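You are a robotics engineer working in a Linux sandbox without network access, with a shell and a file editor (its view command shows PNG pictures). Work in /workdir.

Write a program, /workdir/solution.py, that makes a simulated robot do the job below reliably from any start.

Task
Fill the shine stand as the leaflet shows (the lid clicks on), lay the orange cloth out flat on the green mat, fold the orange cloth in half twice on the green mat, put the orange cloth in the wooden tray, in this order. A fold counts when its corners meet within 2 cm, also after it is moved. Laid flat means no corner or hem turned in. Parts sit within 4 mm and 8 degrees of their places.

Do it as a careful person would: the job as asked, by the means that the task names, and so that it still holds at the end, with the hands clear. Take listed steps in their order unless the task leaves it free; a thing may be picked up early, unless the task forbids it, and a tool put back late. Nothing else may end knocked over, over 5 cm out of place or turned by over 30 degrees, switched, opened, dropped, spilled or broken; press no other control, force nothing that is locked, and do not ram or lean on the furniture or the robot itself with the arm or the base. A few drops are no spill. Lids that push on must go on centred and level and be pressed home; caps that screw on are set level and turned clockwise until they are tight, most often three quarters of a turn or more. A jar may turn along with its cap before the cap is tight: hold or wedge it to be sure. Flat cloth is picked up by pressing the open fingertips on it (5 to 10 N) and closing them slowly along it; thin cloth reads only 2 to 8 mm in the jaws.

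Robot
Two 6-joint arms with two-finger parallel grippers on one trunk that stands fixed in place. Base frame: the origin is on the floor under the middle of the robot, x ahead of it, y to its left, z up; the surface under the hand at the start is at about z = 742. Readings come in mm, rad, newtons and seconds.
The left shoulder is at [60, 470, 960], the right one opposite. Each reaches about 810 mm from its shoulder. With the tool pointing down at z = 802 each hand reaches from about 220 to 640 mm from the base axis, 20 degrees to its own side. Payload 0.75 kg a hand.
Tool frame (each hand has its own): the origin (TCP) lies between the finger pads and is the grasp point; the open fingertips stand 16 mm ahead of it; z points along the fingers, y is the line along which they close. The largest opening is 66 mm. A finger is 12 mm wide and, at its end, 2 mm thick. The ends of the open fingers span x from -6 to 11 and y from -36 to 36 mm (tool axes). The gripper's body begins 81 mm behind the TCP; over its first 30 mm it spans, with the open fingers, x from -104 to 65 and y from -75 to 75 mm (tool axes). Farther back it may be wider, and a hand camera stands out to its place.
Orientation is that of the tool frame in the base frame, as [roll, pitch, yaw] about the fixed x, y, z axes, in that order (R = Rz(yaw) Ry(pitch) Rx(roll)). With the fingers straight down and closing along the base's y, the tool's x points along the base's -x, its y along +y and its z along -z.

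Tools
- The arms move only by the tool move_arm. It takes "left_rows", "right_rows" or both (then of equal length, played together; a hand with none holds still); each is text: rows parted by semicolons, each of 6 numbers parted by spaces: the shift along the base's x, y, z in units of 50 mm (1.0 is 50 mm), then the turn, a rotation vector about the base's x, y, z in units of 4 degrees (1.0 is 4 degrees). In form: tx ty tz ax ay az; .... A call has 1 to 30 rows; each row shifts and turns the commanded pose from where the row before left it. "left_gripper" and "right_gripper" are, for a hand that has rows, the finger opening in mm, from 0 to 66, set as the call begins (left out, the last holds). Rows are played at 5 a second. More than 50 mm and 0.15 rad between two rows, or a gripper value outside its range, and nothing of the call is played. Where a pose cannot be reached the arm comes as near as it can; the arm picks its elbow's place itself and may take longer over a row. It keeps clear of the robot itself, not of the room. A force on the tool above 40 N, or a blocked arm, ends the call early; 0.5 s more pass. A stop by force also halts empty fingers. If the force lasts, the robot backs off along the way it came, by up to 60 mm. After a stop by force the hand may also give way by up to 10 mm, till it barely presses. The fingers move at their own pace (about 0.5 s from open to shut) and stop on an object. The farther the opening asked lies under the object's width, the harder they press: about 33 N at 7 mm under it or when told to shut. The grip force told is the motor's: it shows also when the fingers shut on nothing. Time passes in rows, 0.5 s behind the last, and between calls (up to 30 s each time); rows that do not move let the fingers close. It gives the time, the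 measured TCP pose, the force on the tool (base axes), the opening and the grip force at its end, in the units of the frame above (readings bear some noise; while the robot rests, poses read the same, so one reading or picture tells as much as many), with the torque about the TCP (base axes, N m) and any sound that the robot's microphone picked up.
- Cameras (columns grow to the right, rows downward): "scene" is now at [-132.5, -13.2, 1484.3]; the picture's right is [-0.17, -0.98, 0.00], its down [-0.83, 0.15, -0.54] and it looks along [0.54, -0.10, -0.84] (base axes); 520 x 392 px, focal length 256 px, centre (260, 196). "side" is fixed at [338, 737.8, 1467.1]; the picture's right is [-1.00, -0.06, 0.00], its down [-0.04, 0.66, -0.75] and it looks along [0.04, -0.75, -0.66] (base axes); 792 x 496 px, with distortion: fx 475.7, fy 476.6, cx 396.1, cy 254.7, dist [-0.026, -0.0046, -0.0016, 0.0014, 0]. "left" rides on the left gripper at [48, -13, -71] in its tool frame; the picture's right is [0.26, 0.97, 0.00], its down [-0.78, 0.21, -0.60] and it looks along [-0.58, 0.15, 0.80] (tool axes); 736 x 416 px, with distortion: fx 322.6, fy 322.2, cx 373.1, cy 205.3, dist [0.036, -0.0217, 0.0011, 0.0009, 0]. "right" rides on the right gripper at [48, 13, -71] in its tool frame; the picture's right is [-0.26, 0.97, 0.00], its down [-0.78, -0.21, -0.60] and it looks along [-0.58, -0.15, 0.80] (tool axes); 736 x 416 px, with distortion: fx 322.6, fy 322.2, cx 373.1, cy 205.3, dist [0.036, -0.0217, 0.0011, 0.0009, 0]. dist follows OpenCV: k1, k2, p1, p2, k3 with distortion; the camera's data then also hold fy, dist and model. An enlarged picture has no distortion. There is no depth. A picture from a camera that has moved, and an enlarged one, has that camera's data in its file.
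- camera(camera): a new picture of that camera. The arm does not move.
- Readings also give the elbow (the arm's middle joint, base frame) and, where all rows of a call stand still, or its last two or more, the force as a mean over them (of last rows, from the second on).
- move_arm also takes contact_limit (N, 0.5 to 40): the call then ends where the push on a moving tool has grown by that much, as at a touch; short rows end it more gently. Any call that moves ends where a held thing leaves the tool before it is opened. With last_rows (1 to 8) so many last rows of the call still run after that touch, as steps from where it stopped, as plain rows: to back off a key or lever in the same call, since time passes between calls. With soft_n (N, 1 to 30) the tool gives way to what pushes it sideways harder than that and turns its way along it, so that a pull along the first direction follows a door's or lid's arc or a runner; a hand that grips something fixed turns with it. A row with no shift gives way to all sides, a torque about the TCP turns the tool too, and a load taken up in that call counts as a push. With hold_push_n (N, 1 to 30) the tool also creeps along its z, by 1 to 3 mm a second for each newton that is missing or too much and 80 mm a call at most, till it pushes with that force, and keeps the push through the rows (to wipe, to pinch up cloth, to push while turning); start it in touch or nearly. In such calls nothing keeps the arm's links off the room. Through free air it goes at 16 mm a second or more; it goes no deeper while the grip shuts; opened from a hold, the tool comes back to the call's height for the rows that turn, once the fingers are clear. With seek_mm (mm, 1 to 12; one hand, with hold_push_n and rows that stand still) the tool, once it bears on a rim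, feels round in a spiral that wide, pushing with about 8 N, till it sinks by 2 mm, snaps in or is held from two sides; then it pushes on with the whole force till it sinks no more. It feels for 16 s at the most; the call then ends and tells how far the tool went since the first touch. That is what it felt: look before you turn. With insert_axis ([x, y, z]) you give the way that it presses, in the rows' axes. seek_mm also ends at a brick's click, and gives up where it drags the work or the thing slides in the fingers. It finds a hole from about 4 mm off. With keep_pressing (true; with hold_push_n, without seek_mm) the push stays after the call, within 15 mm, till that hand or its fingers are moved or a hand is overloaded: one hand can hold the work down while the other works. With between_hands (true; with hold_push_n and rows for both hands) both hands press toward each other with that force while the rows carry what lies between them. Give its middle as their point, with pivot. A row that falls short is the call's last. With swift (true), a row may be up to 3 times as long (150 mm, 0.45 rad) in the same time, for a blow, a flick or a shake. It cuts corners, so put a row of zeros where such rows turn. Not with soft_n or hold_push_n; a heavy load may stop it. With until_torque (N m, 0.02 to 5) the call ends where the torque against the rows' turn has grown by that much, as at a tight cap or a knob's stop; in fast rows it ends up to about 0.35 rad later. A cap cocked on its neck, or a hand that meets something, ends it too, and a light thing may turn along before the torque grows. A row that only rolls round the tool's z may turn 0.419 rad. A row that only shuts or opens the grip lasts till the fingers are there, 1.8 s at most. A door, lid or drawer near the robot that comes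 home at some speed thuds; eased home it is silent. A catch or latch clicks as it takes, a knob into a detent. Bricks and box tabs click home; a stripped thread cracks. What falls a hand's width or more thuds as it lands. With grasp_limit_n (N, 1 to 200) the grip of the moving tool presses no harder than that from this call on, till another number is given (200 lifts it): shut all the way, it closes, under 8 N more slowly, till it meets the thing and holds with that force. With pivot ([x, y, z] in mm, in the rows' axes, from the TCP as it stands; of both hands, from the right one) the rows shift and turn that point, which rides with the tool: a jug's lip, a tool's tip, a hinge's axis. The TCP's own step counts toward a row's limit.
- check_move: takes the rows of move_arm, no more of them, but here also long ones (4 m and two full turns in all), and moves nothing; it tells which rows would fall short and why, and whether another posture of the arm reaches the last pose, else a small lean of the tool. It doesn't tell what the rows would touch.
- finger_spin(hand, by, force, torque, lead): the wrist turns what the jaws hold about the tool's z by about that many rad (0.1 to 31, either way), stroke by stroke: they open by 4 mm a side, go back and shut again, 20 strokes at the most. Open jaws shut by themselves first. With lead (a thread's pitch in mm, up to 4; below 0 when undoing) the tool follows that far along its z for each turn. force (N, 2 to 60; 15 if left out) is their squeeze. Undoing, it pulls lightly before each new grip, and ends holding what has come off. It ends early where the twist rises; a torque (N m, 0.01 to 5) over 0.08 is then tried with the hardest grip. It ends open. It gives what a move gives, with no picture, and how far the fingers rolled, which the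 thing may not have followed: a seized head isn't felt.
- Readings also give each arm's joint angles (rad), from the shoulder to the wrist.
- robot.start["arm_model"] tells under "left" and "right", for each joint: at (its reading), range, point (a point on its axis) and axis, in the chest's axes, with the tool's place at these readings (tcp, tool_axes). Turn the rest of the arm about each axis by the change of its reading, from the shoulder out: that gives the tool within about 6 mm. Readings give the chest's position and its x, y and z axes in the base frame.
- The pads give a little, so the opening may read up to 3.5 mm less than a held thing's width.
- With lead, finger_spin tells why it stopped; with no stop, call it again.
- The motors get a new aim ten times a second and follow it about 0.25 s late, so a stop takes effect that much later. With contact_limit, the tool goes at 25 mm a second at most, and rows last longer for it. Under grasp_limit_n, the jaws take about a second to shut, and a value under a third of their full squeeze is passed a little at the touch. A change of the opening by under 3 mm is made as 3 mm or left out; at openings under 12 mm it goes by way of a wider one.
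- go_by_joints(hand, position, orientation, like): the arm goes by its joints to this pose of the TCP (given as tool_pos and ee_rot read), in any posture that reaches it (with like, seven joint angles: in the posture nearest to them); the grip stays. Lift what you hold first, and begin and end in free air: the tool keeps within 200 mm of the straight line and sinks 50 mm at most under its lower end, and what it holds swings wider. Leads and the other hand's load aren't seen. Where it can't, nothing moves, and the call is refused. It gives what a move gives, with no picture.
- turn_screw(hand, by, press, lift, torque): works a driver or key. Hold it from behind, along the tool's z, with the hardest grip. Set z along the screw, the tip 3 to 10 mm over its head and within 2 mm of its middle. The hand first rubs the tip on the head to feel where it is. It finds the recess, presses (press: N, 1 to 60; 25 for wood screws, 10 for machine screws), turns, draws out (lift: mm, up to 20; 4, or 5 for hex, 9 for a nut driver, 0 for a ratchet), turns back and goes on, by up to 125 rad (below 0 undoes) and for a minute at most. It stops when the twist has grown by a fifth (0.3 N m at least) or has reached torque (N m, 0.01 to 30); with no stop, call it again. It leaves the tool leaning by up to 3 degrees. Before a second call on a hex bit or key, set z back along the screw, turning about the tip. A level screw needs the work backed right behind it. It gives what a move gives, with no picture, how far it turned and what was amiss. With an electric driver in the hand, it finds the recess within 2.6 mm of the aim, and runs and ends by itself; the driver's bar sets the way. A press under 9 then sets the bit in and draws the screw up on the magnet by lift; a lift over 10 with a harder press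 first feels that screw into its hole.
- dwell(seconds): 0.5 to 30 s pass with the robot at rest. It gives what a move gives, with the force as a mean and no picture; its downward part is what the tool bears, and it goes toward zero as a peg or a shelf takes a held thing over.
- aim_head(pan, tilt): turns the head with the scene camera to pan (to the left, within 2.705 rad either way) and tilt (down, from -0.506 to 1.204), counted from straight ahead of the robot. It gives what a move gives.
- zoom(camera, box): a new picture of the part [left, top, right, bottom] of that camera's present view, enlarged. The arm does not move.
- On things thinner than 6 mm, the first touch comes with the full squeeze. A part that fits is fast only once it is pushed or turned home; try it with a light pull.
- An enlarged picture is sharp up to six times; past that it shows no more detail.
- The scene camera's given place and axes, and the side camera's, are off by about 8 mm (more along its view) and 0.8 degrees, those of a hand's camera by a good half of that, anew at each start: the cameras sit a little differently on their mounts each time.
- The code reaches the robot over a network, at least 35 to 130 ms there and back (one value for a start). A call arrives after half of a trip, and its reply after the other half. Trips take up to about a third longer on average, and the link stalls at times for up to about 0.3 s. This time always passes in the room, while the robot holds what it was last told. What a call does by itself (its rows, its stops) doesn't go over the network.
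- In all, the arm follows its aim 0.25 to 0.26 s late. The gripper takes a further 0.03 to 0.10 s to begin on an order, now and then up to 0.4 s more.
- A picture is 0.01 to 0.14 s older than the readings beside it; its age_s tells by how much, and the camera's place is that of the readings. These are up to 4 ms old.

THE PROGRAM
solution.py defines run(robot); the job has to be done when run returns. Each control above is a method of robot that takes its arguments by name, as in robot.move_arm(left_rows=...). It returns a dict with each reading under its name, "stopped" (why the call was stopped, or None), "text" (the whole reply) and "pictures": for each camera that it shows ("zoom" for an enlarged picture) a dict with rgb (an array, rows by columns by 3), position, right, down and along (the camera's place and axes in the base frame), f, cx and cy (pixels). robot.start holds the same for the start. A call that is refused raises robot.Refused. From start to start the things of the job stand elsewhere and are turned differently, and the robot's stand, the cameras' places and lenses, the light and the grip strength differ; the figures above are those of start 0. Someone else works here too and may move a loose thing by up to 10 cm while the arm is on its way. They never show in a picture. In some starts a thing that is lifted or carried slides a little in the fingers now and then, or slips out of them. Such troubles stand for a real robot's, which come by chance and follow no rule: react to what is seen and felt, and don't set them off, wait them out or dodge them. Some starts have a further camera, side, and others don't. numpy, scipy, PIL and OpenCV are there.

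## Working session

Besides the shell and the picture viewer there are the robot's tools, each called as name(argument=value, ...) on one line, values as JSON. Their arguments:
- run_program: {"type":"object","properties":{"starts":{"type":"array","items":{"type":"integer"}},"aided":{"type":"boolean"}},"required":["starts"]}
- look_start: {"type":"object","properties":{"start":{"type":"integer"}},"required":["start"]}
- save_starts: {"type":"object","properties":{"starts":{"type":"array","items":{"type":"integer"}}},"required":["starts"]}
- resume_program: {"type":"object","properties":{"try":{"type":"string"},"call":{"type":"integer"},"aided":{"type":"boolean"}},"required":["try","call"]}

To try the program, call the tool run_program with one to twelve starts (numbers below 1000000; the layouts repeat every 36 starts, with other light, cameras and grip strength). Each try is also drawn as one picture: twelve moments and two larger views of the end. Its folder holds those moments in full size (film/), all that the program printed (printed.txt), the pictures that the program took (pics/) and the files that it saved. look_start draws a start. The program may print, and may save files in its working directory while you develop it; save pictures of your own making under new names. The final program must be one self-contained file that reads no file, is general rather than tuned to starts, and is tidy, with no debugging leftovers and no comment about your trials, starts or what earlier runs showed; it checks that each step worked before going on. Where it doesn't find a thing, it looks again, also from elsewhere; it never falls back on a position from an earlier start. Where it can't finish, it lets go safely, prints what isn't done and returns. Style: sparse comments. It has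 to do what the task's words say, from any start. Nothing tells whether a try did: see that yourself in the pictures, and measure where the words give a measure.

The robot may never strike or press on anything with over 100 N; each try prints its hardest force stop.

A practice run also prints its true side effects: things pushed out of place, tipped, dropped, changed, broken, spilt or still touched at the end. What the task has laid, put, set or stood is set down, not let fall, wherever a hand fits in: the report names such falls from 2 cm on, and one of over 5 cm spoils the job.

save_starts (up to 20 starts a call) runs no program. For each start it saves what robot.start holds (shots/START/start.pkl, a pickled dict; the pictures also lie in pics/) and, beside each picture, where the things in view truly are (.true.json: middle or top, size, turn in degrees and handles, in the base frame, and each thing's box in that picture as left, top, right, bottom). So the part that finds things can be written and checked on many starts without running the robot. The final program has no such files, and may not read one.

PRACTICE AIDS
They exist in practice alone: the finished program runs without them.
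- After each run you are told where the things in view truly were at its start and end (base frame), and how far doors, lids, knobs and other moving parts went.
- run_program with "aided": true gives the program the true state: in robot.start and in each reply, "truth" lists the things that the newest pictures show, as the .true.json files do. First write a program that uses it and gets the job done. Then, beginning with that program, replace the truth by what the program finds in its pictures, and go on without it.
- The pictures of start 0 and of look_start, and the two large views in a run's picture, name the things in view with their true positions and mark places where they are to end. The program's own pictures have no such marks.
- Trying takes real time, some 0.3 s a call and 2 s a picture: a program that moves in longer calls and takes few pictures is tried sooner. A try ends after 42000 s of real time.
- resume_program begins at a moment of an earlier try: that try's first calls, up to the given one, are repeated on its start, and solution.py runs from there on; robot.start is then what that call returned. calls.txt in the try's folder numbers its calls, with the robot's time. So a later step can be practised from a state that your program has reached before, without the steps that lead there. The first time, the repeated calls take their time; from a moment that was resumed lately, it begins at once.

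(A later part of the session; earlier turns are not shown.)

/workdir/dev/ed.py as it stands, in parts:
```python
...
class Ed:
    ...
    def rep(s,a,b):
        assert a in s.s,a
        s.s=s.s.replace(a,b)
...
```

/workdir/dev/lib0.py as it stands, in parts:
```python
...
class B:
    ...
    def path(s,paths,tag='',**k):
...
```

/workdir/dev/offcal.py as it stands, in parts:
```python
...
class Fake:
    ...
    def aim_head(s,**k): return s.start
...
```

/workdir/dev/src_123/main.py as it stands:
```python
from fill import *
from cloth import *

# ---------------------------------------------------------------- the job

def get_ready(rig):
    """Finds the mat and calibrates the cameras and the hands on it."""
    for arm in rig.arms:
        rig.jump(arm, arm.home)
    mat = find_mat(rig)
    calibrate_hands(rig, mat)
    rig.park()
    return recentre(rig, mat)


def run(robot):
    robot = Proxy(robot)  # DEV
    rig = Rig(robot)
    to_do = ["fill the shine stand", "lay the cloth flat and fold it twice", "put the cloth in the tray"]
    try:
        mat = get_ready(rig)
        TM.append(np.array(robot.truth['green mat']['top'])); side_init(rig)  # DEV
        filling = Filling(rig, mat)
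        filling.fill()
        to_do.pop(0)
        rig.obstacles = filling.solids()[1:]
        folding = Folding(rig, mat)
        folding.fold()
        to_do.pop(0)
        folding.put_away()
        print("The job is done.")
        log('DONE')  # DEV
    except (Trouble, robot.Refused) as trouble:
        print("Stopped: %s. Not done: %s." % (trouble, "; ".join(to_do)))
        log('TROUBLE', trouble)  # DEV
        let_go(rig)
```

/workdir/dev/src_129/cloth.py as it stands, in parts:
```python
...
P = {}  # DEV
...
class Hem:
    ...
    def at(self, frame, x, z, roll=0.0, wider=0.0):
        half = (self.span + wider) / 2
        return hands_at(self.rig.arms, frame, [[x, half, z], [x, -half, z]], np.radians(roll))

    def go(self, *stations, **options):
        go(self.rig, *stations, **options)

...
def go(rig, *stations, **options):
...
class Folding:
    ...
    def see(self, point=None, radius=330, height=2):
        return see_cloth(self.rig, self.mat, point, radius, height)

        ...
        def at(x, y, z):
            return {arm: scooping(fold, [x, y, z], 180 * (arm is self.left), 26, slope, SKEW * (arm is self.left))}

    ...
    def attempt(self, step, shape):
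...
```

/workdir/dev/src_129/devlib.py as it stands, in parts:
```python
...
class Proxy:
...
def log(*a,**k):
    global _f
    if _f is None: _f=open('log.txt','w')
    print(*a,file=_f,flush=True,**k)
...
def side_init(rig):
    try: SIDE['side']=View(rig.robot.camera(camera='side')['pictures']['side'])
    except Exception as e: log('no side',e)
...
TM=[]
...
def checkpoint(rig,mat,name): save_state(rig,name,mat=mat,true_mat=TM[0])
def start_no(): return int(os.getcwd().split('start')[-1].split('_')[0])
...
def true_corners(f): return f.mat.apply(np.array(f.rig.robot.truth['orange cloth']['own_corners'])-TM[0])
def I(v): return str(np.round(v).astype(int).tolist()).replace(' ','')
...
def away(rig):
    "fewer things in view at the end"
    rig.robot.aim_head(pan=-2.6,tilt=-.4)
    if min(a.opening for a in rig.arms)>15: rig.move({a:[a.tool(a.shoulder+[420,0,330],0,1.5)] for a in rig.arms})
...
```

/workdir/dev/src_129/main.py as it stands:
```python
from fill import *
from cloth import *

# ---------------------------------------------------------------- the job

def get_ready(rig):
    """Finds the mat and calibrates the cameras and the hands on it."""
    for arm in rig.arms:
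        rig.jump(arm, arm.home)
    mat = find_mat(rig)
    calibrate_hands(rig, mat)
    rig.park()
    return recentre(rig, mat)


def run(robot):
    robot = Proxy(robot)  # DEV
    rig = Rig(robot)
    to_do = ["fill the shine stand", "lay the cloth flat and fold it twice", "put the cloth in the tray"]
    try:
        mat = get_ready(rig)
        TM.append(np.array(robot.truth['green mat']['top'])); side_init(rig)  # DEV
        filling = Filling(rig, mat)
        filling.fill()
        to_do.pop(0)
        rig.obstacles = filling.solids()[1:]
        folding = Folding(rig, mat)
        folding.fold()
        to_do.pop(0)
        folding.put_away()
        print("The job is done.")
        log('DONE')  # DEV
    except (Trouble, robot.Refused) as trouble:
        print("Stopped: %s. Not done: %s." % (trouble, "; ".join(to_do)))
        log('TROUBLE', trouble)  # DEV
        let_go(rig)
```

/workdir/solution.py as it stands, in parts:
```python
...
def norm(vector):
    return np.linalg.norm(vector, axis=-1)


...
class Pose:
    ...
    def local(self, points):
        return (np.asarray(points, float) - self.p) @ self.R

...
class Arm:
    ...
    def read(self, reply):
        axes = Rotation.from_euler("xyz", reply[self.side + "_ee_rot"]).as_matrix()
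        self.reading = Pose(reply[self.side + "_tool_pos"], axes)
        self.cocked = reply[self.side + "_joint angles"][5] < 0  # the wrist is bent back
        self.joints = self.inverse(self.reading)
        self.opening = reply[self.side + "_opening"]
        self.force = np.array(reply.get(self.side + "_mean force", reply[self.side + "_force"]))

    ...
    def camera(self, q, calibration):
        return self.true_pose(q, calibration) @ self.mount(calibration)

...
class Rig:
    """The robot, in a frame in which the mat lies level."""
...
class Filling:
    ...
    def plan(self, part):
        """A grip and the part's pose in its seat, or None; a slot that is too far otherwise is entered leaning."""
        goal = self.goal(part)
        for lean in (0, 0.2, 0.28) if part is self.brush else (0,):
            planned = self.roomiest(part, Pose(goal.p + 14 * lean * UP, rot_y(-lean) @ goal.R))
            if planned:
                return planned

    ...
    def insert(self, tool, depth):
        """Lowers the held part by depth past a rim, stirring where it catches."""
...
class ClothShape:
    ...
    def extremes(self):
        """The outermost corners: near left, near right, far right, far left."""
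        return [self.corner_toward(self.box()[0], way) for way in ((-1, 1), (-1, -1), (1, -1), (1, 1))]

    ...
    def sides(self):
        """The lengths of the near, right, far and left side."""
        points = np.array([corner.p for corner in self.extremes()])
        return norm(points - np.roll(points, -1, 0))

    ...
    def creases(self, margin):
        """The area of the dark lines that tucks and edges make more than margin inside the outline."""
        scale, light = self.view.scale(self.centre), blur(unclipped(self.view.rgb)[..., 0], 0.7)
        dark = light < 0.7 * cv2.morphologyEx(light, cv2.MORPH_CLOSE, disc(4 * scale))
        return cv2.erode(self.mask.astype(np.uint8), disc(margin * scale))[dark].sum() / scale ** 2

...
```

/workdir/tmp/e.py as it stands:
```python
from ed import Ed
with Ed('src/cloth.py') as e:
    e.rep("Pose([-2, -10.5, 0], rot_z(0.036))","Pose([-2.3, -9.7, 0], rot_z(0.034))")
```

View /workdir/tmp/v.png

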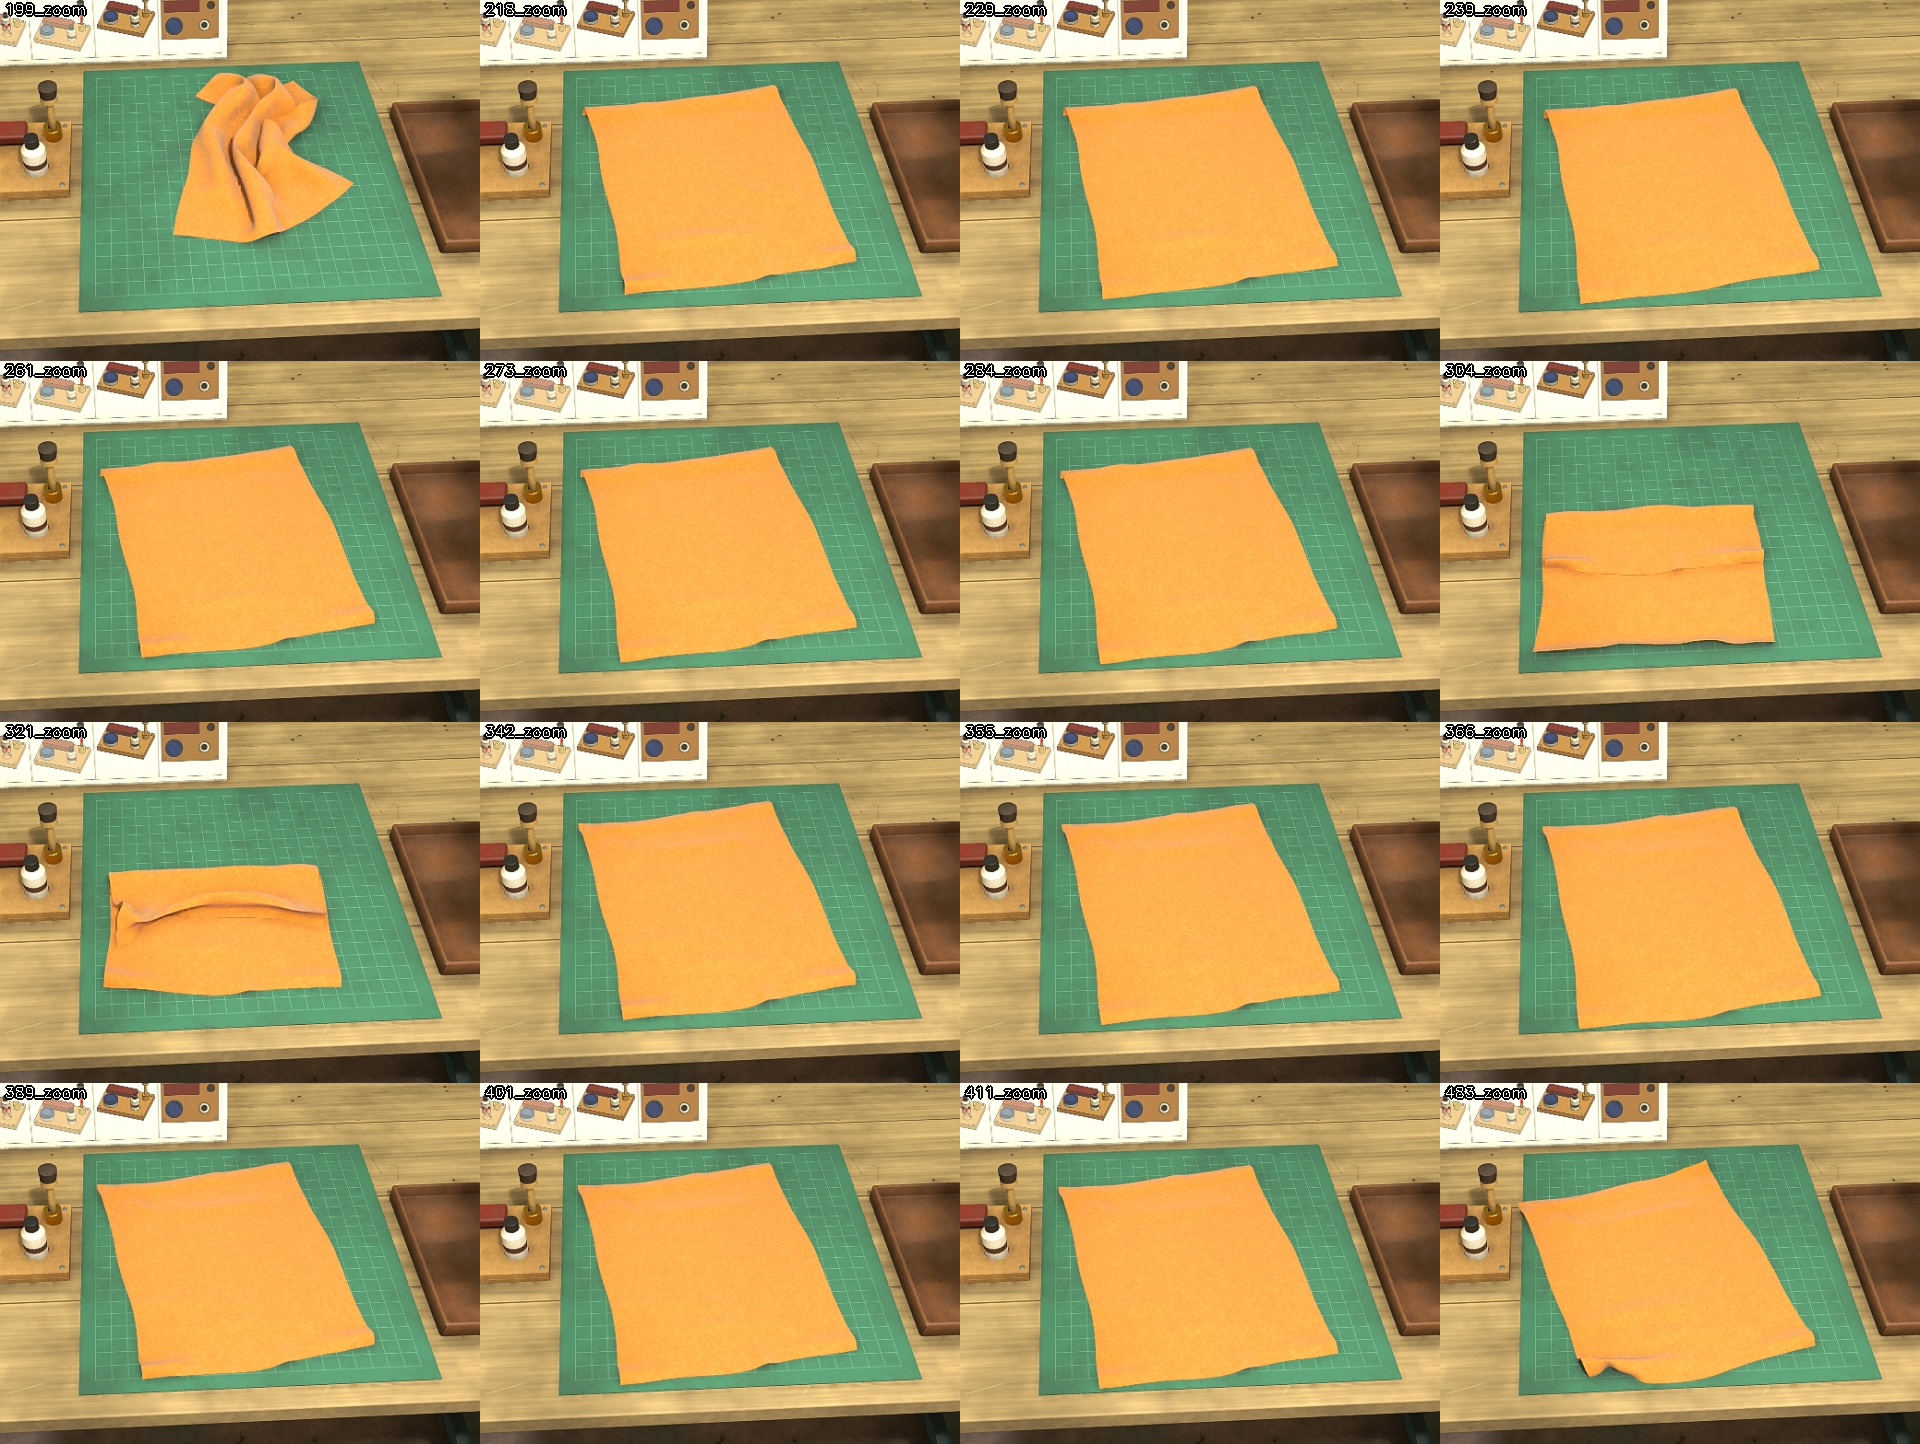

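```bash
cd /workdir && python3 - <<'EOF'
import cv2,numpy as np,glob
fs=['runs/130_start952/pics/%s_zoom.png'%n for n in(218,261,342,389,483)]+['runs/129_start941/v_flat0.png','runs/129_start944/v_flat0.png']
out=[]
for f in fs:
    im=cv2.imread(f); h,w=im.shape[:2]
    c=im[int(h*.15):int(h*.42),int(w*.15):int(w*.75)]
    c=cv2.resize(c,(900,300),interpolation=cv2.INTER_CUBIC); cv2.putText(c,f[5:],(5,20),0,.6,(255,255,255),2); out.append(c)
out.append(0*out[0])
cv2.imwrite('tmp/v.png',np.vstack([np.hstack(out[i:i+2]) for i in range(0,8,2)]))
EOF
grep -E "far|flat" runs/129_start941/log.txt runs/129_start944/log.txt | cut -c1-220; sed -n '/^17[0-9] /,/^200 /p' runs/130_start952/calls.txt | tr '\n' ';'
```

```text
runs/129_start941/log.txt:far 384.9443029006852
runs/129_start941/log.txt:NOTE flat0 FL,FR,NR,NL [[143,195,2],[178,-95,1],[-164,-153,1],[-204,138,1]] seen 
runs/129_start941/log.txt:RESULT flat 0.99 [292,347,294,352]
runs/129_start941/log.txt:state flat0 at call 187
runs/129_start941/log.txt:is_flat [301,354,290,351] [2,3,1,2] [94,88,93,79] 0 1.011
runs/129_start941/log.txt:NOTE flat FL,FR,NR,NL [[142,194,2],[178,-95,1],[-172,-156,1],[-205,140,1]] seen 
runs/129_start941/log.txt:RESULT flat 1.0 [291,355,298,351]
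runs/129_start941/log.txt:state flat at call 197
runs/129_start941/log.txt:is_flat [301,354,290,351] [2,3,1,2] [94,88,93,79] 0 1.011
runs/129_start944/log.txt:far 395.1016380399931
runs/129_start944/log.txt:NOTE flat0 FL,FR,NR,NL [[136,204,2],[178,-82,1],[-165,-152,1],[-207,140,3]] seen 
runs/129_start944/log.txt:RESULT flat 0.99 [289,350,295,349]
runs/129_start944/log.txt:state flat0 at call 225
runs/129_start944/log.txt:is_flat [302,350,288,357] [1,2,1,2] [88,91,92,79] 0 1.014
runs/129_start944/log.txt:NOTE flat FL,FR,NR,NL [[136,204,2],[178,-82,1],[-166,-153,1],[-215,142,1]] seen 
runs/129_start944/log.txt:RESULT flat 1.0 [289,351,299,356]
runs/129_start944/log.txt:state flat at call 237
runs/129_start944/log.txt:is_flat [302,350,288,357] [1,2,1,2] [88,91,92,79] 0 1.014
170 245.8 s zoom;171 249.7 s move_arm;172 250.9 s move_arm;173 251.9 s move_arm;174 252.0 s zoom;175 253.4 s move_arm;176 254.5 s move_arm;177 255.9 s move_arm;178 257.1 s move_arm;179 263.0 s move_arm;180 267.3 s move_arm;181 268.9 s move_arm;182 270.6 s move_arm;183 271.9 s move_arm;184 273.3 s move_arm;185 275.7 s move_arm;186 279.1 s move_arm;187 279.2 s zoom;188 283.3 s move_arm;189 284.5 s move_arm;190 285.5 s move_arm;191 285.6 s zoom;192 287.1 s move_arm;193 288.1 s move_arm;194 289.1 s move_arm;195 291.2 s move_arm;196 294.7 s move_arm;197 294.8 s zoom;198 298.9 s move_arm;199 299.9 s move_arm;200 300.1 s zoom;
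```

View /workdir/tmp/v.png

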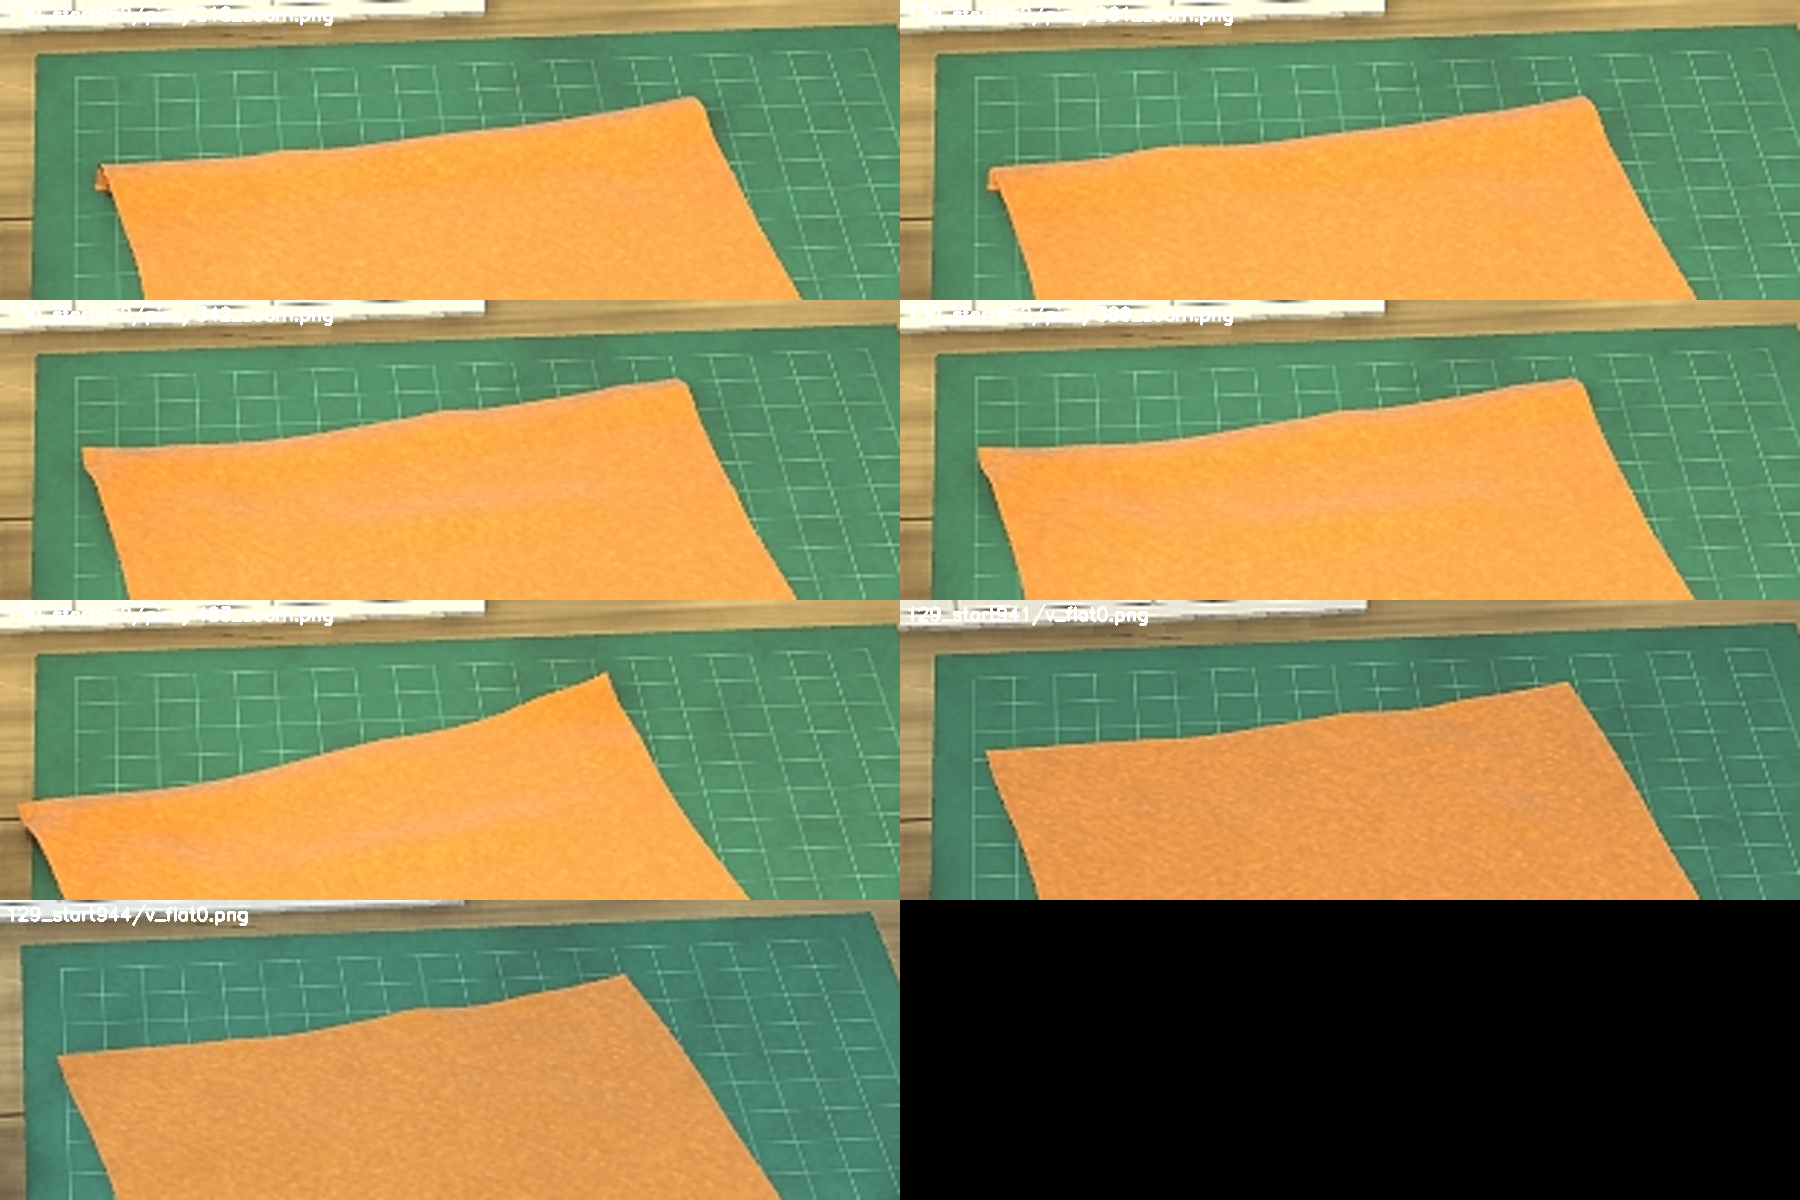

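```bash
cd /workdir && cat > dev/stub_peek.py <<'EOF'
import numpy as np, cv2
def run(robot):
    s=robot.start
    print([s[k] for k in('left_tool_pos','right_tool_pos','left_ee_rot','right_ee_rot','left_opening','right_opening')])
    for k in range(3):
        r=robot.camera(camera='scene')
        print(r['t'],[t['own_corners'] for t in r['truth'] if t['name']=='orange cloth'])
        robot.dwell(seconds=.5)
    try: robot.camera(camera='side')
    except Exception as e: print(e)
    robot.aim_head(pan=-2.6,tilt=-.4)
EOF
cp dev/stub_peek.py solution.py; grep -nE "shut|lift" runs/129_start941/log.txt | sed -n '6,8p'; sed -n '/^17[0-9] /,/^190 /p' runs/129_start941/calls.txt | tr '\n' ';'; cat src/pair.py
```

```text
74:shut 177 l 0.4 4.2 -1.9 F-1 3 9 o2.2 r -0.5 -0.8 -0.5 F-3 -1 11 o2.5
75:lift 178 l 1.8 -2.0 3.9 F0 1 -3 o2.2 r -0.3 -1.3 -0.4 F0 1 -3 o2.2
89:shut 205 l 3.1 2.4 -1.4 F2 -2 9 o2.2 r -0.6 1.0 -0.3 F0 0 11 o2.2
170 233.4 s zoom;171 237.1 s move_arm;172 238.3 s move_arm;173 239.2 s move_arm;174 239.3 s zoom;175 240.5 s move_arm;176 241.5 s move_arm;177 242.7 s move_arm;178 244.1 s move_arm;179 250.3 s move_arm;180 255.0 s move_arm;181 256.6 s move_arm;182 258.2 s move_arm;183 259.5 s move_arm;184 260.7 s move_arm;185 263.2 s move_arm;186 266.6 s move_arm;187 266.6 s zoom;188 270.8 s move_arm;189 271.7 s move_arm;190 272.7 s move_arm;from core import *
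from clear import *

# ---------------------------------------------------------------- two hands on one hem

TILTS, ROLLS = np.radians(np.arange(-78, 79, 2.0)), np.radians(np.arange(-78, 79, 2.0))


def lean_costs(arm, tip, frame, side, tilt, roll):
    """For each tilt along the hem, the cost of the best lean across it with which the arm reaches tip."""
    tilts, rolls = np.meshgrid(TILTS, ROLLS, indexing="ij")
    back = np.stack([np.cos(tilts) * np.sin(rolls), np.sin(tilts), np.cos(tilts) * np.cos(rolls)], -1) @ frame.R.T
    excess = arm.overreach(tip + (HAND + FINGERTIP[2]) * back, -back)
    level = 400 if tip[2] < MAT_Z + 8 else 1
    weights = (1, level) if side % 2 else (level, 1)
    cost = weights[0] * (tilts - tilt) ** 2 + weights[1] * (rolls - roll) ** 2 + 10 * excess
    return cost.min(1), ROLLS[cost.argmin(1)]


def finger_pose(frame, tip, side, tilt, roll):
    """The tool with its fingertips at tip and its bracket turned by side right angles from the frame's x."""
    axes = frame.R @ rot_y(roll) @ rot([-tilt, 0, 0]) @ rot_z(side * np.pi / 2) @ TOOL_DOWN
    return Pose(tip - axes @ FINGERTIP + 6 * abs(axes[2, 0]) * UP, axes)


def hand_at(arm, frame, spot, side, roll=0.0, tilt=0.0):
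    tip = frame.apply(spot)
    costs, rolls = lean_costs(arm, tip, frame, side, tilt, roll)
    return finger_pose(frame, tip, side, TILTS[costs.argmin()], rolls[costs.argmin()])


def hands_at(arms, frame, spots, roll=0.0, sides=(1, -1), tilts=(0, 0)):
    """Poses for the hands on the frame's +y and -y side, leaning no more than reach and room ask."""
    tips = frame.apply(spots)
    height = tips[:, 2].min() - MAT_Z
    (first, rolls_a), (second, rolls_b) = (lean_costs(arm, tip, frame, side, tilt, roll)
                                           for arm, tip, side, tilt in zip(arms, tips, sides, tilts))
    a, b = np.meshgrid(TILTS, TILTS, indexing="ij")
    room = norm(tips[0] - tips[1]) * np.cos((a + b) / 2) + np.where(a > b, 90, 220) * (a - b) - 146
    room -= 45 * (sides[0] == sides[1])
    grazing = np.maximum(np.maximum(a, -b) - 0.55 - height / 150, 0)
    i, j = np.unravel_index((first[:, None] + second + 0.02 * np.maximum(-room, 0) + 50 * grazing).argmin(), a.shape)
    return {arms[0]: finger_pose(frame, tips[0], sides[0], TILTS[i], rolls_a[i]),
            arms[1]: finger_pose(frame, tips[1], sides[1], TILTS[j], rolls_b[j])}
```

resume_program(try="130_start952", call=179, aided=true)

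```text
start 952: the program crashed; ended at 263 s after 1 calls; force stops 0; side effects: sh cloth is still touched; picture: runs/131_start952/film.png
truly, at the start (base frame, mm): small wax tin middle [370.0, 123.0, 754.0], turned -35.0 degrees; white lotion bottle middle [333.0, 210.0, 775.0], turned 98.0 degrees; red shine brush middle [458.0, 164.0, 755.0], turned -83.0 degrees; dauber middle [455.0, 280.0, 797.0], turned -90.0 degrees; blue tin lid middle [340.0, 331.0, 745.0], turned -174.0 degrees; orange cloth middle [585.0, -178.0, 753.0], its own corners [[694.0, -101.0, 744.0], [722.0, -257.0, 743.0], [508.0, -303.0, 743.0], [433.0, -51.0, 743.0]], 52% lying open; green mat top [545.0, -150.0, 742.0], turned -90.0 degrees; wooden tray top [515.0, -500.0, 745.0], turned -90.0 degrees; steel shank middle [405.0, 400.0, 762.0], turned 0.0 degrees; cork filler middle [510.0, 400.0, 762.0], turned 0.0 degrees; wooden tray middle [515.0, -500.0, 753.0], turned -90.0 degrees; pale heel lift middle [405.0, 491.0, 763.0], turned -90.0 degrees
truly, at the end (base frame, mm): small wax tin middle [545.0, 226.0, 762.0], turned -40.0 degrees; white lotion bottle middle [546.0, 130.0, 783.0], turned 113.0 degrees; red shine brush middle [605.0, 200.0, 763.0], turned -90.0 degrees; dauber middle [606.0, 108.0, 801.0], turned -95.0 degrees; blue tin lid middle [545.0, 226.0, 774.0], turned 140.0 degrees; orange cloth middle [727.0, -107.0, 933.0], its own corners [[732.0, 43.0, 756.0], [757.0, -235.0, 758.0], [738.0, -246.0, 1084.0], [710.0, 34.0, 1084.0]], 13% lying open; green mat top [545.0, -150.0, 742.0], turned -90.0 degrees; wooden tray top [515.0, -500.0, 745.0], turned -90.0 degrees; leaflet middle [879.0, 50.0, 873.0], turned -90.0 degrees
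[[702.0, 38.2, 1086.6], [720.5, -237.1, 1098.8], [-1.74, -0.204, -2.19], [2.143, -0.081, 1.78], 2.1, 2.2]
Traceback (most recent call last):
  File "solution.py", line 7, in run
    print(r['t'],[t['own_corners'] for t in r['truth'] if t['name']=='orange cloth'])
          ~^^^^^
KeyError: 't'
```

```bash
cd /workdir && sed -i "s/print(r\['t'\],/print(/" dev/stub_peek.py && cp dev/stub_peek.py solution.py; grep -n "329\|346" /workdir/dev/cloth_1*.py /workdir/dev/cloth_08*.py /workdir/dev/cloth_07*.py | cut -c1-220
```

```text
/workdir/dev/cloth_101.py:232:        hem.carry(start, (170, 200), (230, 350), (far, 346), step=30, rest=7)
/workdir/dev/cloth_101.py:233:        hem.go(hem.at(start, far, 329), hem.at(start, min(far - 60, 340), 282), hem.at(frame, 100, 70), step=25)
/workdir/dev/cloth_085.py:208:        hem.carry(start, (170, 200), (230, 350), (far, 346), step=30, rest=7)
/workdir/dev/cloth_085.py:209:        hem.go(hem.at(start, far, 329), hem.at(start, min(far - 60, 340), 282), hem.at(frame, 100, 70), step=25)
/workdir/dev/cloth_070.py:125:        hem.carry(start, (170, 200), (230, 350), (far, 346), step=30, rest=7)
/workdir/dev/cloth_070.py:126:        hem.go(hem.at(start, far, 329), hem.at(start, min(far - 60, 340), 282), hem.at(frame, 100, 70), step=25)
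/workdir/dev/cloth_071.py:125:        hem.carry(start, (170, 200), (230, 350), (far, 346), step=30, rest=7)
/workdir/dev/cloth_071.py:126:        hem.go(hem.at(start, far, 329), hem.at(start, min(far - 60, 340), 282), hem.at(frame, 100, 70), step=25)
/workdir/dev/cloth_072.py:178:        hem.carry(start, (170, 200), (230, 350), (far, 346), step=30, rest=7)
/workdir/dev/cloth_072.py:179:        hem.go(hem.at(start, far, 329), hem.at(start, min(far - 60, 340), 282), hem.at(frame, 100, 70), step=25)
/workdir/dev/cloth_073.py:177:        hem.carry(start, (170, 200), (230, 350), (far, 346), step=30, rest=7)
/workdir/dev/cloth_073.py:178:        hem.go(hem.at(start, far, 329), hem.at(start, min(far - 60, 340), 282), hem.at(frame, 100, 70), step=25)
/workdir/dev/cloth_074.py:197:        hem.carry(start, (170, 200), (230, 350), (far, 346), step=30, rest=7)
/workdir/dev/cloth_074.py:198:        hem.go(hem.at(start, far, 329), hem.at(start, min(far - 60, 340), 282), hem.at(frame, 100, 70), step=25)
/workdir/dev/cloth_076.py:197:        hem.carry(start, (170, 200), (230, 350), (far, 346), step=30, rest=7)
/workdir/dev/cloth_076.py:198:        hem.go(hem.at(start, far, 329), hem.at(start, min(far - 60, 340), 282), hem.at(frame, 100, 70), step=25)
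/workdir/dev/cloth_077.py:197:        hem.carry(start, (170, 200), (230, 350), (far, 346), step=30, rest=7)
/workdir/dev/cloth_077.py:198:        hem.go(hem.at(start, far, 329), hem.at(start, min(far - 60, 340), 282), hem.at(frame, 100, 70), step=25)
/workdir/dev/cloth_078.py:198:        hem.carry(start, (170, 200), (230, 350), (far, 346), step=30, rest=7)
/workdir/dev/cloth_078.py:199:        hem.go(hem.at(start, far, 329), hem.at(start, min(far - 60, 340), 282), hem.at(frame, 100, 70), step=25)
/workdir/dev/cloth_079.py:199:        hem.carry(start, (170, 200), (230, 350), (far, 346), step=30, rest=7)
/workdir/dev/cloth_079.py:200:        hem.go(hem.at(start, far, 329), hem.at(start, min(far - 60, 340), 282), hem.at(frame, 100, 70), step=25)
```

resume_program(try="129_start941", call=179, aided=true)

```text
start 941: the program ran to its end; ended at 257 s after 8 calls; force stops 0; side effects: sh cloth is still touched; picture: runs/132_start941/film.png
truly, at the start (base frame, mm): small wax tin middle [346.0, 110.0, 754.0], turned 154.0 degrees; white lotion bottle middle [350.0, 238.0, 775.0], turned -147.0 degrees; red shine brush middle [446.0, 107.0, 756.0], turned 115.0 degrees; dauber middle [455.0, 280.0, 797.0], turned -90.0 degrees; blue tin lid middle [590.0, 302.0, 745.0], turned -35.0 degrees; orange cloth middle [527.0, -128.0, 753.0], its own corners [[588.0, -10.0, 744.0], [685.0, -136.0, 743.0], [512.0, -275.0, 743.0], [336.0, -83.0, 743.0]], 51% lying open; green mat top [545.0, -150.0, 742.0], turned -90.0 degrees; wooden tray top [515.0, -500.0, 745.0], turned -90.0 degrees; steel shank middle [405.0, 400.0, 762.0], turned 0.0 degrees; cork filler middle [510.0, 400.0, 762.0], turned 0.0 degrees; pale heel lift middle [405.0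, 491.0, 763.0], turned -90.0 degrees; dark heel lift middle [510.0, 491.0, 763.0], turned -90.0 degrees; wooden tray middle [515.0, -500.0, 753.0], turned -90.0 degrees
truly, at the end (base frame, mm): small wax tin middle [545.0, 226.0, 762.0], turned -173.0 degrees; white lotion bottle middle [546.0, 131.0, 783.0], turned -131.0 degrees; red shine brush middle [606.0, 200.0, 763.0], turned 90.0 degrees; dauber middle [607.0, 109.0, 801.0], turned -96.0 degrees; blue tin lid middle [545.0, 226.0, 774.0], turned 11.0 degrees; orange cloth middle [738.0, -97.0, 943.0], its own corners [[722.0, 59.0, 773.0], [761.0, -216.0, 760.0], [744.0, -246.0, 1081.0], [719.0, 35.0, 1087.0]], 14% lying open; green mat top [545.0, -150.0, 742.0], turned -90.0 degrees; wooden tray top [515.0, -500.0, 745.0], turned -90.0 degrees; leaflet middle [880.0, 59.0, 873.0], turned -90.0 degrees
[[691.0, 22.1, 1090.7], [729.9, -242.0, 1090.1], [-1.714, -0.047, -2.215], [2.113, -0.049, 1.717], 2.2, 2.2]
[[[741.0, 64.0, 774.0], [767.0, -215.0, 759.0], [744.0, -246.0, 1081.0], [719.0, 35.0, 1087.0]]]
[[[728.0, 60.0, 773.0], [759.0, -216.0, 759.0], [744.0, -246.0, 1081.0], [719.0, 35.0, 1087.0]]]
[[[724.0, 60.0, 773.0], [761.0, -216.0, 759.0], [744.0, -246.0, 1081.0], [719.0, 35.0, 1087.0]]]
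```

resume_program(try="130_start952", call=179, aided=true)

```text
start 952: the program ran to its end; ended at 270 s after 8 calls; force stops 0; side effects: sh cloth is still touched; picture: runs/133_start952/film.png
truly, at the start (base frame, mm): small wax tin middle [370.0, 123.0, 754.0], turned -35.0 degrees; white lotion bottle middle [333.0, 210.0, 775.0], turned 98.0 degrees; red shine brush middle [458.0, 164.0, 755.0], turned -83.0 degrees; dauber middle [455.0, 280.0, 797.0], turned -90.0 degrees; blue tin lid middle [340.0, 331.0, 745.0], turned -174.0 degrees; orange cloth middle [585.0, -178.0, 753.0], its own corners [[694.0, -101.0, 744.0], [722.0, -257.0, 743.0], [508.0, -303.0, 743.0], [433.0, -51.0, 743.0]], 52% lying open; green mat top [545.0, -150.0, 742.0], turned -90.0 degrees; wooden tray top [515.0, -500.0, 745.0], turned -90.0 degrees; steel shank middle [405.0, 400.0, 762.0], turned 0.0 degrees; cork filler middle [510.0, 400.0, 762.0], turned 0.0 degrees; wooden tray middle [515.0, -500.0, 753.0], turned -90.0 degrees; pale heel lift middle [405.0, 491.0, 763.0], turned -90.0 degrees
truly, at the end (base frame, mm): small wax tin middle [545.0, 226.0, 762.0], turned -40.0 degrees; white lotion bottle middle [546.0, 130.0, 783.0], turned 113.0 degrees; red shine brush middle [605.0, 200.0, 763.0], turned -90.0 degrees; dauber middle [606.0, 108.0, 801.0], turned -95.0 degrees; blue tin lid middle [545.0, 226.0, 774.0], turned 140.0 degrees; orange cloth middle [727.0, -108.0, 933.0], its own corners [[721.0, 41.0, 755.0], [756.0, -237.0, 758.0], [739.0, -247.0, 1085.0], [710.0, 34.0, 1084.0]], 11% lying open; green mat top [545.0, -150.0, 742.0], turned -90.0 degrees; wooden tray top [515.0, -500.0, 745.0], turned -90.0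 degrees; leaflet middle [879.0, 50.0, 873.0], turned -90.0 degrees
[[702.0, 38.2, 1086.6], [720.5, -237.1, 1098.8], [-1.74, -0.204, -2.19], [2.143, -0.081, 1.78], 2.1, 2.2]
[[[736.0, 43.0, 756.0], [759.0, -234.0, 758.0], [738.0, -246.0, 1084.0], [710.0, 34.0, 1084.0]]]
[[[718.0, 42.0, 755.0], [755.0, -236.0, 758.0], [738.0, -246.0, 1084.0], [710.0, 34.0, 1084.0]]]
[[[722.0, 42.0, 755.0], [755.0, -236.0, 758.0], [738.0, -246.0, 1084.0], [710.0, 34.0, 1084.0]]]
```

```bash
cd /workdir && grep -l "does not lie flat" runs/1[0-3]*/printed.txt runs/09*/printed.txt | tr '\n' ' '; echo; cat dev/full_cloth.py; sed -n 283,318p src/cloth.py
PYTHONPATH=dev python3 - <<'EOF'
from ed import Ed
with Ed('src/cloth.py') as e:
    e.rep('''        hem.go(hem.at(start, far, 329), hem.at(start, min(far - 60, 340), 282), hem.at(frame, 100, 70), step=25)
''','''        if 'way' in P: hem.go(*P['way'](hem, start, frame, far), step=P.get('step', 25))  # DEV
        else:  # DEV
         hem.go(hem.at(start, far, 329), hem.at(start, min(far - 60, 340), 282), hem.at(frame, 100, 70), step=25)
''')
EOF
cat > dev/stub_spread.py <<'EOF'
import sys; sys.path.insert(0,'/workdir/src')
from main import *
import cloth
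def way(low,back=60,down=47):
    def f(hem,start,frame,far):
        return [hem.at(start,far,low)]*(low<346)+[hem.at(start,min(far-back,340),low-down),hem.at(frame,100,70)]
    return f
W={'329':way(329),'338':way(338),'346':way(346),'346s':way(346,60,64)}
PLAN=eval(open('/workdir/tmp/plan.txt').read())
def run(robot):
    robot=Proxy(robot); rig=Rig(robot)
    try:
        mat=get_ready(rig); TM.append(np.array(robot.truth['green mat']['top'])); side_init(rig)
        f=Folding(rig,mat); s=f.see(); checkpoint(rig,mat,'ready')
        for k,name in enumerate(PLAN.get(start_no(),PLAN[0])):
            cloth.P['way']=W[name]; s=f.attempt(f.spread,s); c=true_corners(f); cv2.imwrite('v_s%d_%s.png'%(k,name),s.view.rgb[...,::-1])
            log('SPREAD',name,I(mat.local(c)),I(norm(c-np.roll(c,-1,0))),rig.robot.truth['orange cloth']['lies_open'],'seen',I(s.sides()),I([q.kink for q in s.extremes()]),int(s.creases(4)))
    except Trouble as e: log('TROUBLE',e)
    away(rig)
EOF
echo "{0:['329','346','346s','338'],988:['346','338','346s','329'],1024:['338','346s','346','329']}" > tmp/plan.txt; cp dev/stub_spread.py solution.py
```

```text
runs/100_start176/printed.txt runs/100_start212/printed.txt runs/100_start48/printed.txt runs/101_start588/printed.txt runs/102_start464/printed.txt runs/119_start912/printed.txt runs/130_start952/printed.txt runs/094_start368/printed.txt runs/095_start300/printed.txt 
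import sys; sys.path.insert(0,'/workdir/src')
from cloth import *
V={}
def run(robot):
    P.update(V.get(start_no(),{}))
    try:
        rig,mat=begin(robot); virtual_stand(mat); rig.obstacles=VS; f=Folding(rig,mat); f.fold(); f.put_away(); log('DONE')
    except Trouble as e: log('TROUBLE',e); let_go(rig)
    away(rig)
        laid = self.see(place.p, 200)
        ends = [laid.corner_toward(place, (-1, side)).p for side in (1, -1)]
        note(self, 'lay1', laid, place, ends)  # DEV
        slant = shape.slant()
        frame = hem_frame(*ends) @ (Pose([-2.3, -9.7, 0], rot_z(0.034)) if slant > 0 else Pose([-4, 1, 0]))
        hem.carry(frame, (120, 108), (79, 76, 17), (50, 44, 35), step=18)
        hem.release(frame)
        shape = self.see(place.apply([60, 0, 0]), 210, 4)
        gaps = np.subtract([corner.p for corner in shape.extremes()[:2]], ends) @ frame.R
        log('gaps', slant, I(gaps[:, :2]))  # DEV
        self.overhang = np.clip(2.5 - gaps[1, 0], -2.5, 14)
        if max(norm(gaps).max() - 24, -16 - gaps[int(slant > 0), 0]) > self.leeway or not shape.is_folded_once():
            note(self, 'bad1', shape, self.mat)  # DEV
            raise Mishap("the corners of the first fold do not meet")
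        return shape

    def swing(self, shape, start, goal):
        """Slides the folded cloth from pose to pose under two fingertips; its hems are on their -y side."""
        rig = self.rig
        # Far from its shoulder, the left wrist would straighten out.
        nearer = np.interp(norm((self.crosswise.p - self.left.shoulder)[:2]), [775, 805], [7, 29])

        def on(part):
            frame = start.moved(part * start.twist_to(goal))
            reach, (x, y, _) = np.abs(frame.R) @ HALF_FOLDED, frame.p
            if part:
                frame = Pose([max(x, 295 + reach[0]), min(y, self.mat.p[1] + 222 - reach[1]), MAT_Z], frame.R)
            return {arm: touching(arm, frame.apply(spot), frame.yaw + np.pi / 4)
                    for arm, spot in zip(rig.arms, ((-122, nearer, 3), (97, 2, 3)))}

        go(rig, raised(on(0), 120), grip=0)
        self.press(shape, on(0), 6)
        drag(rig, [on(part) for part in np.linspace(0, 1, 25)[1:]], 6)
        turned = self.see(goal.p, 230, 3)
        box, sides = turned.box()
        if sides.argmax() != np.abs(goal.R[:, 0]).argmax() or abs(box.yaw) > 0.25:
```

run_program(starts=[952,941,948], aided=true)

```text
start 952: the program ran to its end; ended at 182 s after 101 calls; force stops 0; side effects: none; picture: runs/134_start952/film.png
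truly, at the start (base frame, mm): small wax tin middle [370.0, 123.0, 754.0], turned -35.0 degrees; white lotion bottle middle [333.0, 210.0, 775.0], turned 98.0 degrees; red shine brush middle [458.0, 164.0, 755.0], turned -83.0 degrees; dauber middle [455.0, 280.0, 797.0], turned -90.0 degrees; blue tin lid middle [340.0, 331.0, 745.0], turned -174.0 degrees; orange cloth middle [585.0, -178.0, 753.0], its own corners [[694.0, -101.0, 744.0], [722.0, -257.0, 743.0], [508.0, -303.0, 743.0], [433.0, -51.0, 743.0]], 52% lying open; green mat top [545.0, -150.0, 742.0], turned -90.0 degrees; wooden tray top [515.0, -500.0, 745.0], turned -90.0 degrees; steel shank middle [405.0, 400.0, 762.0], turned 0.0 degrees; cork filler middle [510.0, 400.0, 762.0], turned 0.0 degrees; wooden tray middle [515.0, -500.0, 753.0], turned -90.0 degrees; pale heel lift middle [405.0, 491.0, 763.0], turned -90.0 degrees
truly, at the end (base frame, mm): small wax tin middle [370.0, 123.0, 754.0], turned -35.0 degrees; white lotion bottle middle [333.0, 210.0, 775.0], turned 98.0 degrees; red shine brush middle [458.0, 164.0, 755.0], turned -83.0 degrees; dauber middle [455.0, 280.0, 797.0], turned -90.0 degrees; blue tin lid middle [340.0, 331.0, 745.0], turned -174.0 degrees; orange cloth middle [522.0, -124.0, 743.0], its own corners [[673.0, 62.0, 743.0], [724.0, -229.0, 743.0], [378.0, -298.0, 743.0], [338.0, -6.0, 743.0]], 100% lying open; green mat top [545.0, -150.0, 742.0], turned -90.0 degrees; wooden tray top [515.0, -500.0, 745.0], turned -90.0 degrees

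start 941: the program ran to its end; ended at 176 s after 103 calls; force stops 0; side effects: none; picture: runs/134_start941/film.png
truly, at the start (base frame, mm): small wax tin middle [346.0, 110.0, 754.0], turned 154.0 degrees; white lotion bottle middle [350.0, 238.0, 775.0], turned -147.0 degrees; red shine brush middle [446.0, 107.0, 756.0], turned 115.0 degrees; dauber middle [455.0, 280.0, 797.0], turned -90.0 degrees; blue tin lid middle [590.0, 302.0, 745.0], turned -35.0 degrees; orange cloth middle [527.0, -128.0, 753.0], its own corners [[588.0, -10.0, 744.0], [685.0, -136.0, 743.0], [512.0, -275.0, 743.0], [336.0, -83.0, 743.0]], 51% lying open; green mat top [545.0, -150.0, 742.0], turned -90.0 degrees; wooden tray top [515.0, -500.0, 745.0], turned -90.0 degrees; steel shank middle [405.0, 400.0, 762.0], turned 0.0 degrees; cork filler middle [510.0, 400.0, 762.0], turned 0.0 degrees; pale heel lift middle [405.0, 491.0, 763.0], turned -90.0 degrees; dark heel lift middle [510.0, 491.0, 763.0], turned -90.0 degrees; wooden tray middle [515.0, -500.0, 753.0], turned -90.0 degrees
truly, at the end (base frame, mm): small wax tin middle [346.0, 110.0, 754.0], turned 154.0 degrees; white lotion bottle middle [350.0, 238.0, 775.0], turned -147.0 degrees; red shine brush middle [446.0, 107.0, 756.0], turned 115.0 degrees; dauber middle [455.0, 280.0, 797.0], turned -90.0 degrees; blue tin lid middle [590.0, 302.0, 745.0], turned -35.0 degrees; orange cloth middle [530.0, -131.0, 743.0], its own corners [[691.0, 49.0, 746.0], [725.0, -247.0, 743.0], [378.0, -297.0, 743.0], [343.0, -5.0, 743.0]], 100% lying open; green mat top [545.0, -150.0, 742.0], turned -90.0 degrees; wooden tray top [515.0, -500.0, 745.0], turned -90.0 degrees

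start 948: the program ran to its end; ended at 185 s after 105 calls; force stops 0; side effects: none; picture: runs/134_start948/film.png
truly, at the start (base frame, mm): small wax tin middle [349.0, 92.0, 754.0], turned -71.0 degrees; white lotion bottle middle [372.0, 274.0, 775.0], turned 178.0 degrees; red shine brush middle [445.0, 120.0, 755.0], turned -109.0 degrees; dauber middle [455.0, 230.0, 797.0], turned -90.0 degrees; blue tin lid middle [451.0, 293.0, 745.0], turned 69.0 degrees; orange cloth middle [505.0, -187.0, 753.0], its own corners [[593.0, -87.0, 744.0], [657.0, -232.0, 743.0], [455.0, -328.0, 743.0], [330.0, -96.0, 743.0]], 52% lying open; green mat top [545.0, -200.0, 742.0], turned -90.0 degrees; wooden tray top [515.0, -550.0, 745.0], turned -90.0 degrees; steel shank middle [405.0, 350.0, 762.0], turned 0.0 degrees
truly, at the end (base frame, mm): small wax tin middle [349.0, 92.0, 754.0], turned -71.0 degrees; white lotion bottle middle [372.0, 274.0, 775.0], turned 178.0 degrees; red shine brush middle [445.0, 120.0, 755.0], turned -109.0 degrees; dauber middle [455.0, 230.0, 797.0], turned -90.0 degrees; blue tin lid middle [451.0, 293.0, 745.0], turned 69.0 degrees; orange cloth middle [524.0, -174.0, 743.0], its own corners [[678.0, 10.0, 744.0], [721.0, -283.0, 743.0], [378.0, -346.0, 743.0], [334.0, -56.0, 743.0]], 100% lying open; green mat top [545.0, -200.0, 742.0], turned -90.0 degrees; wooden tray top [515.0, -550.0, 745.0], turned -90.0 degrees
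```

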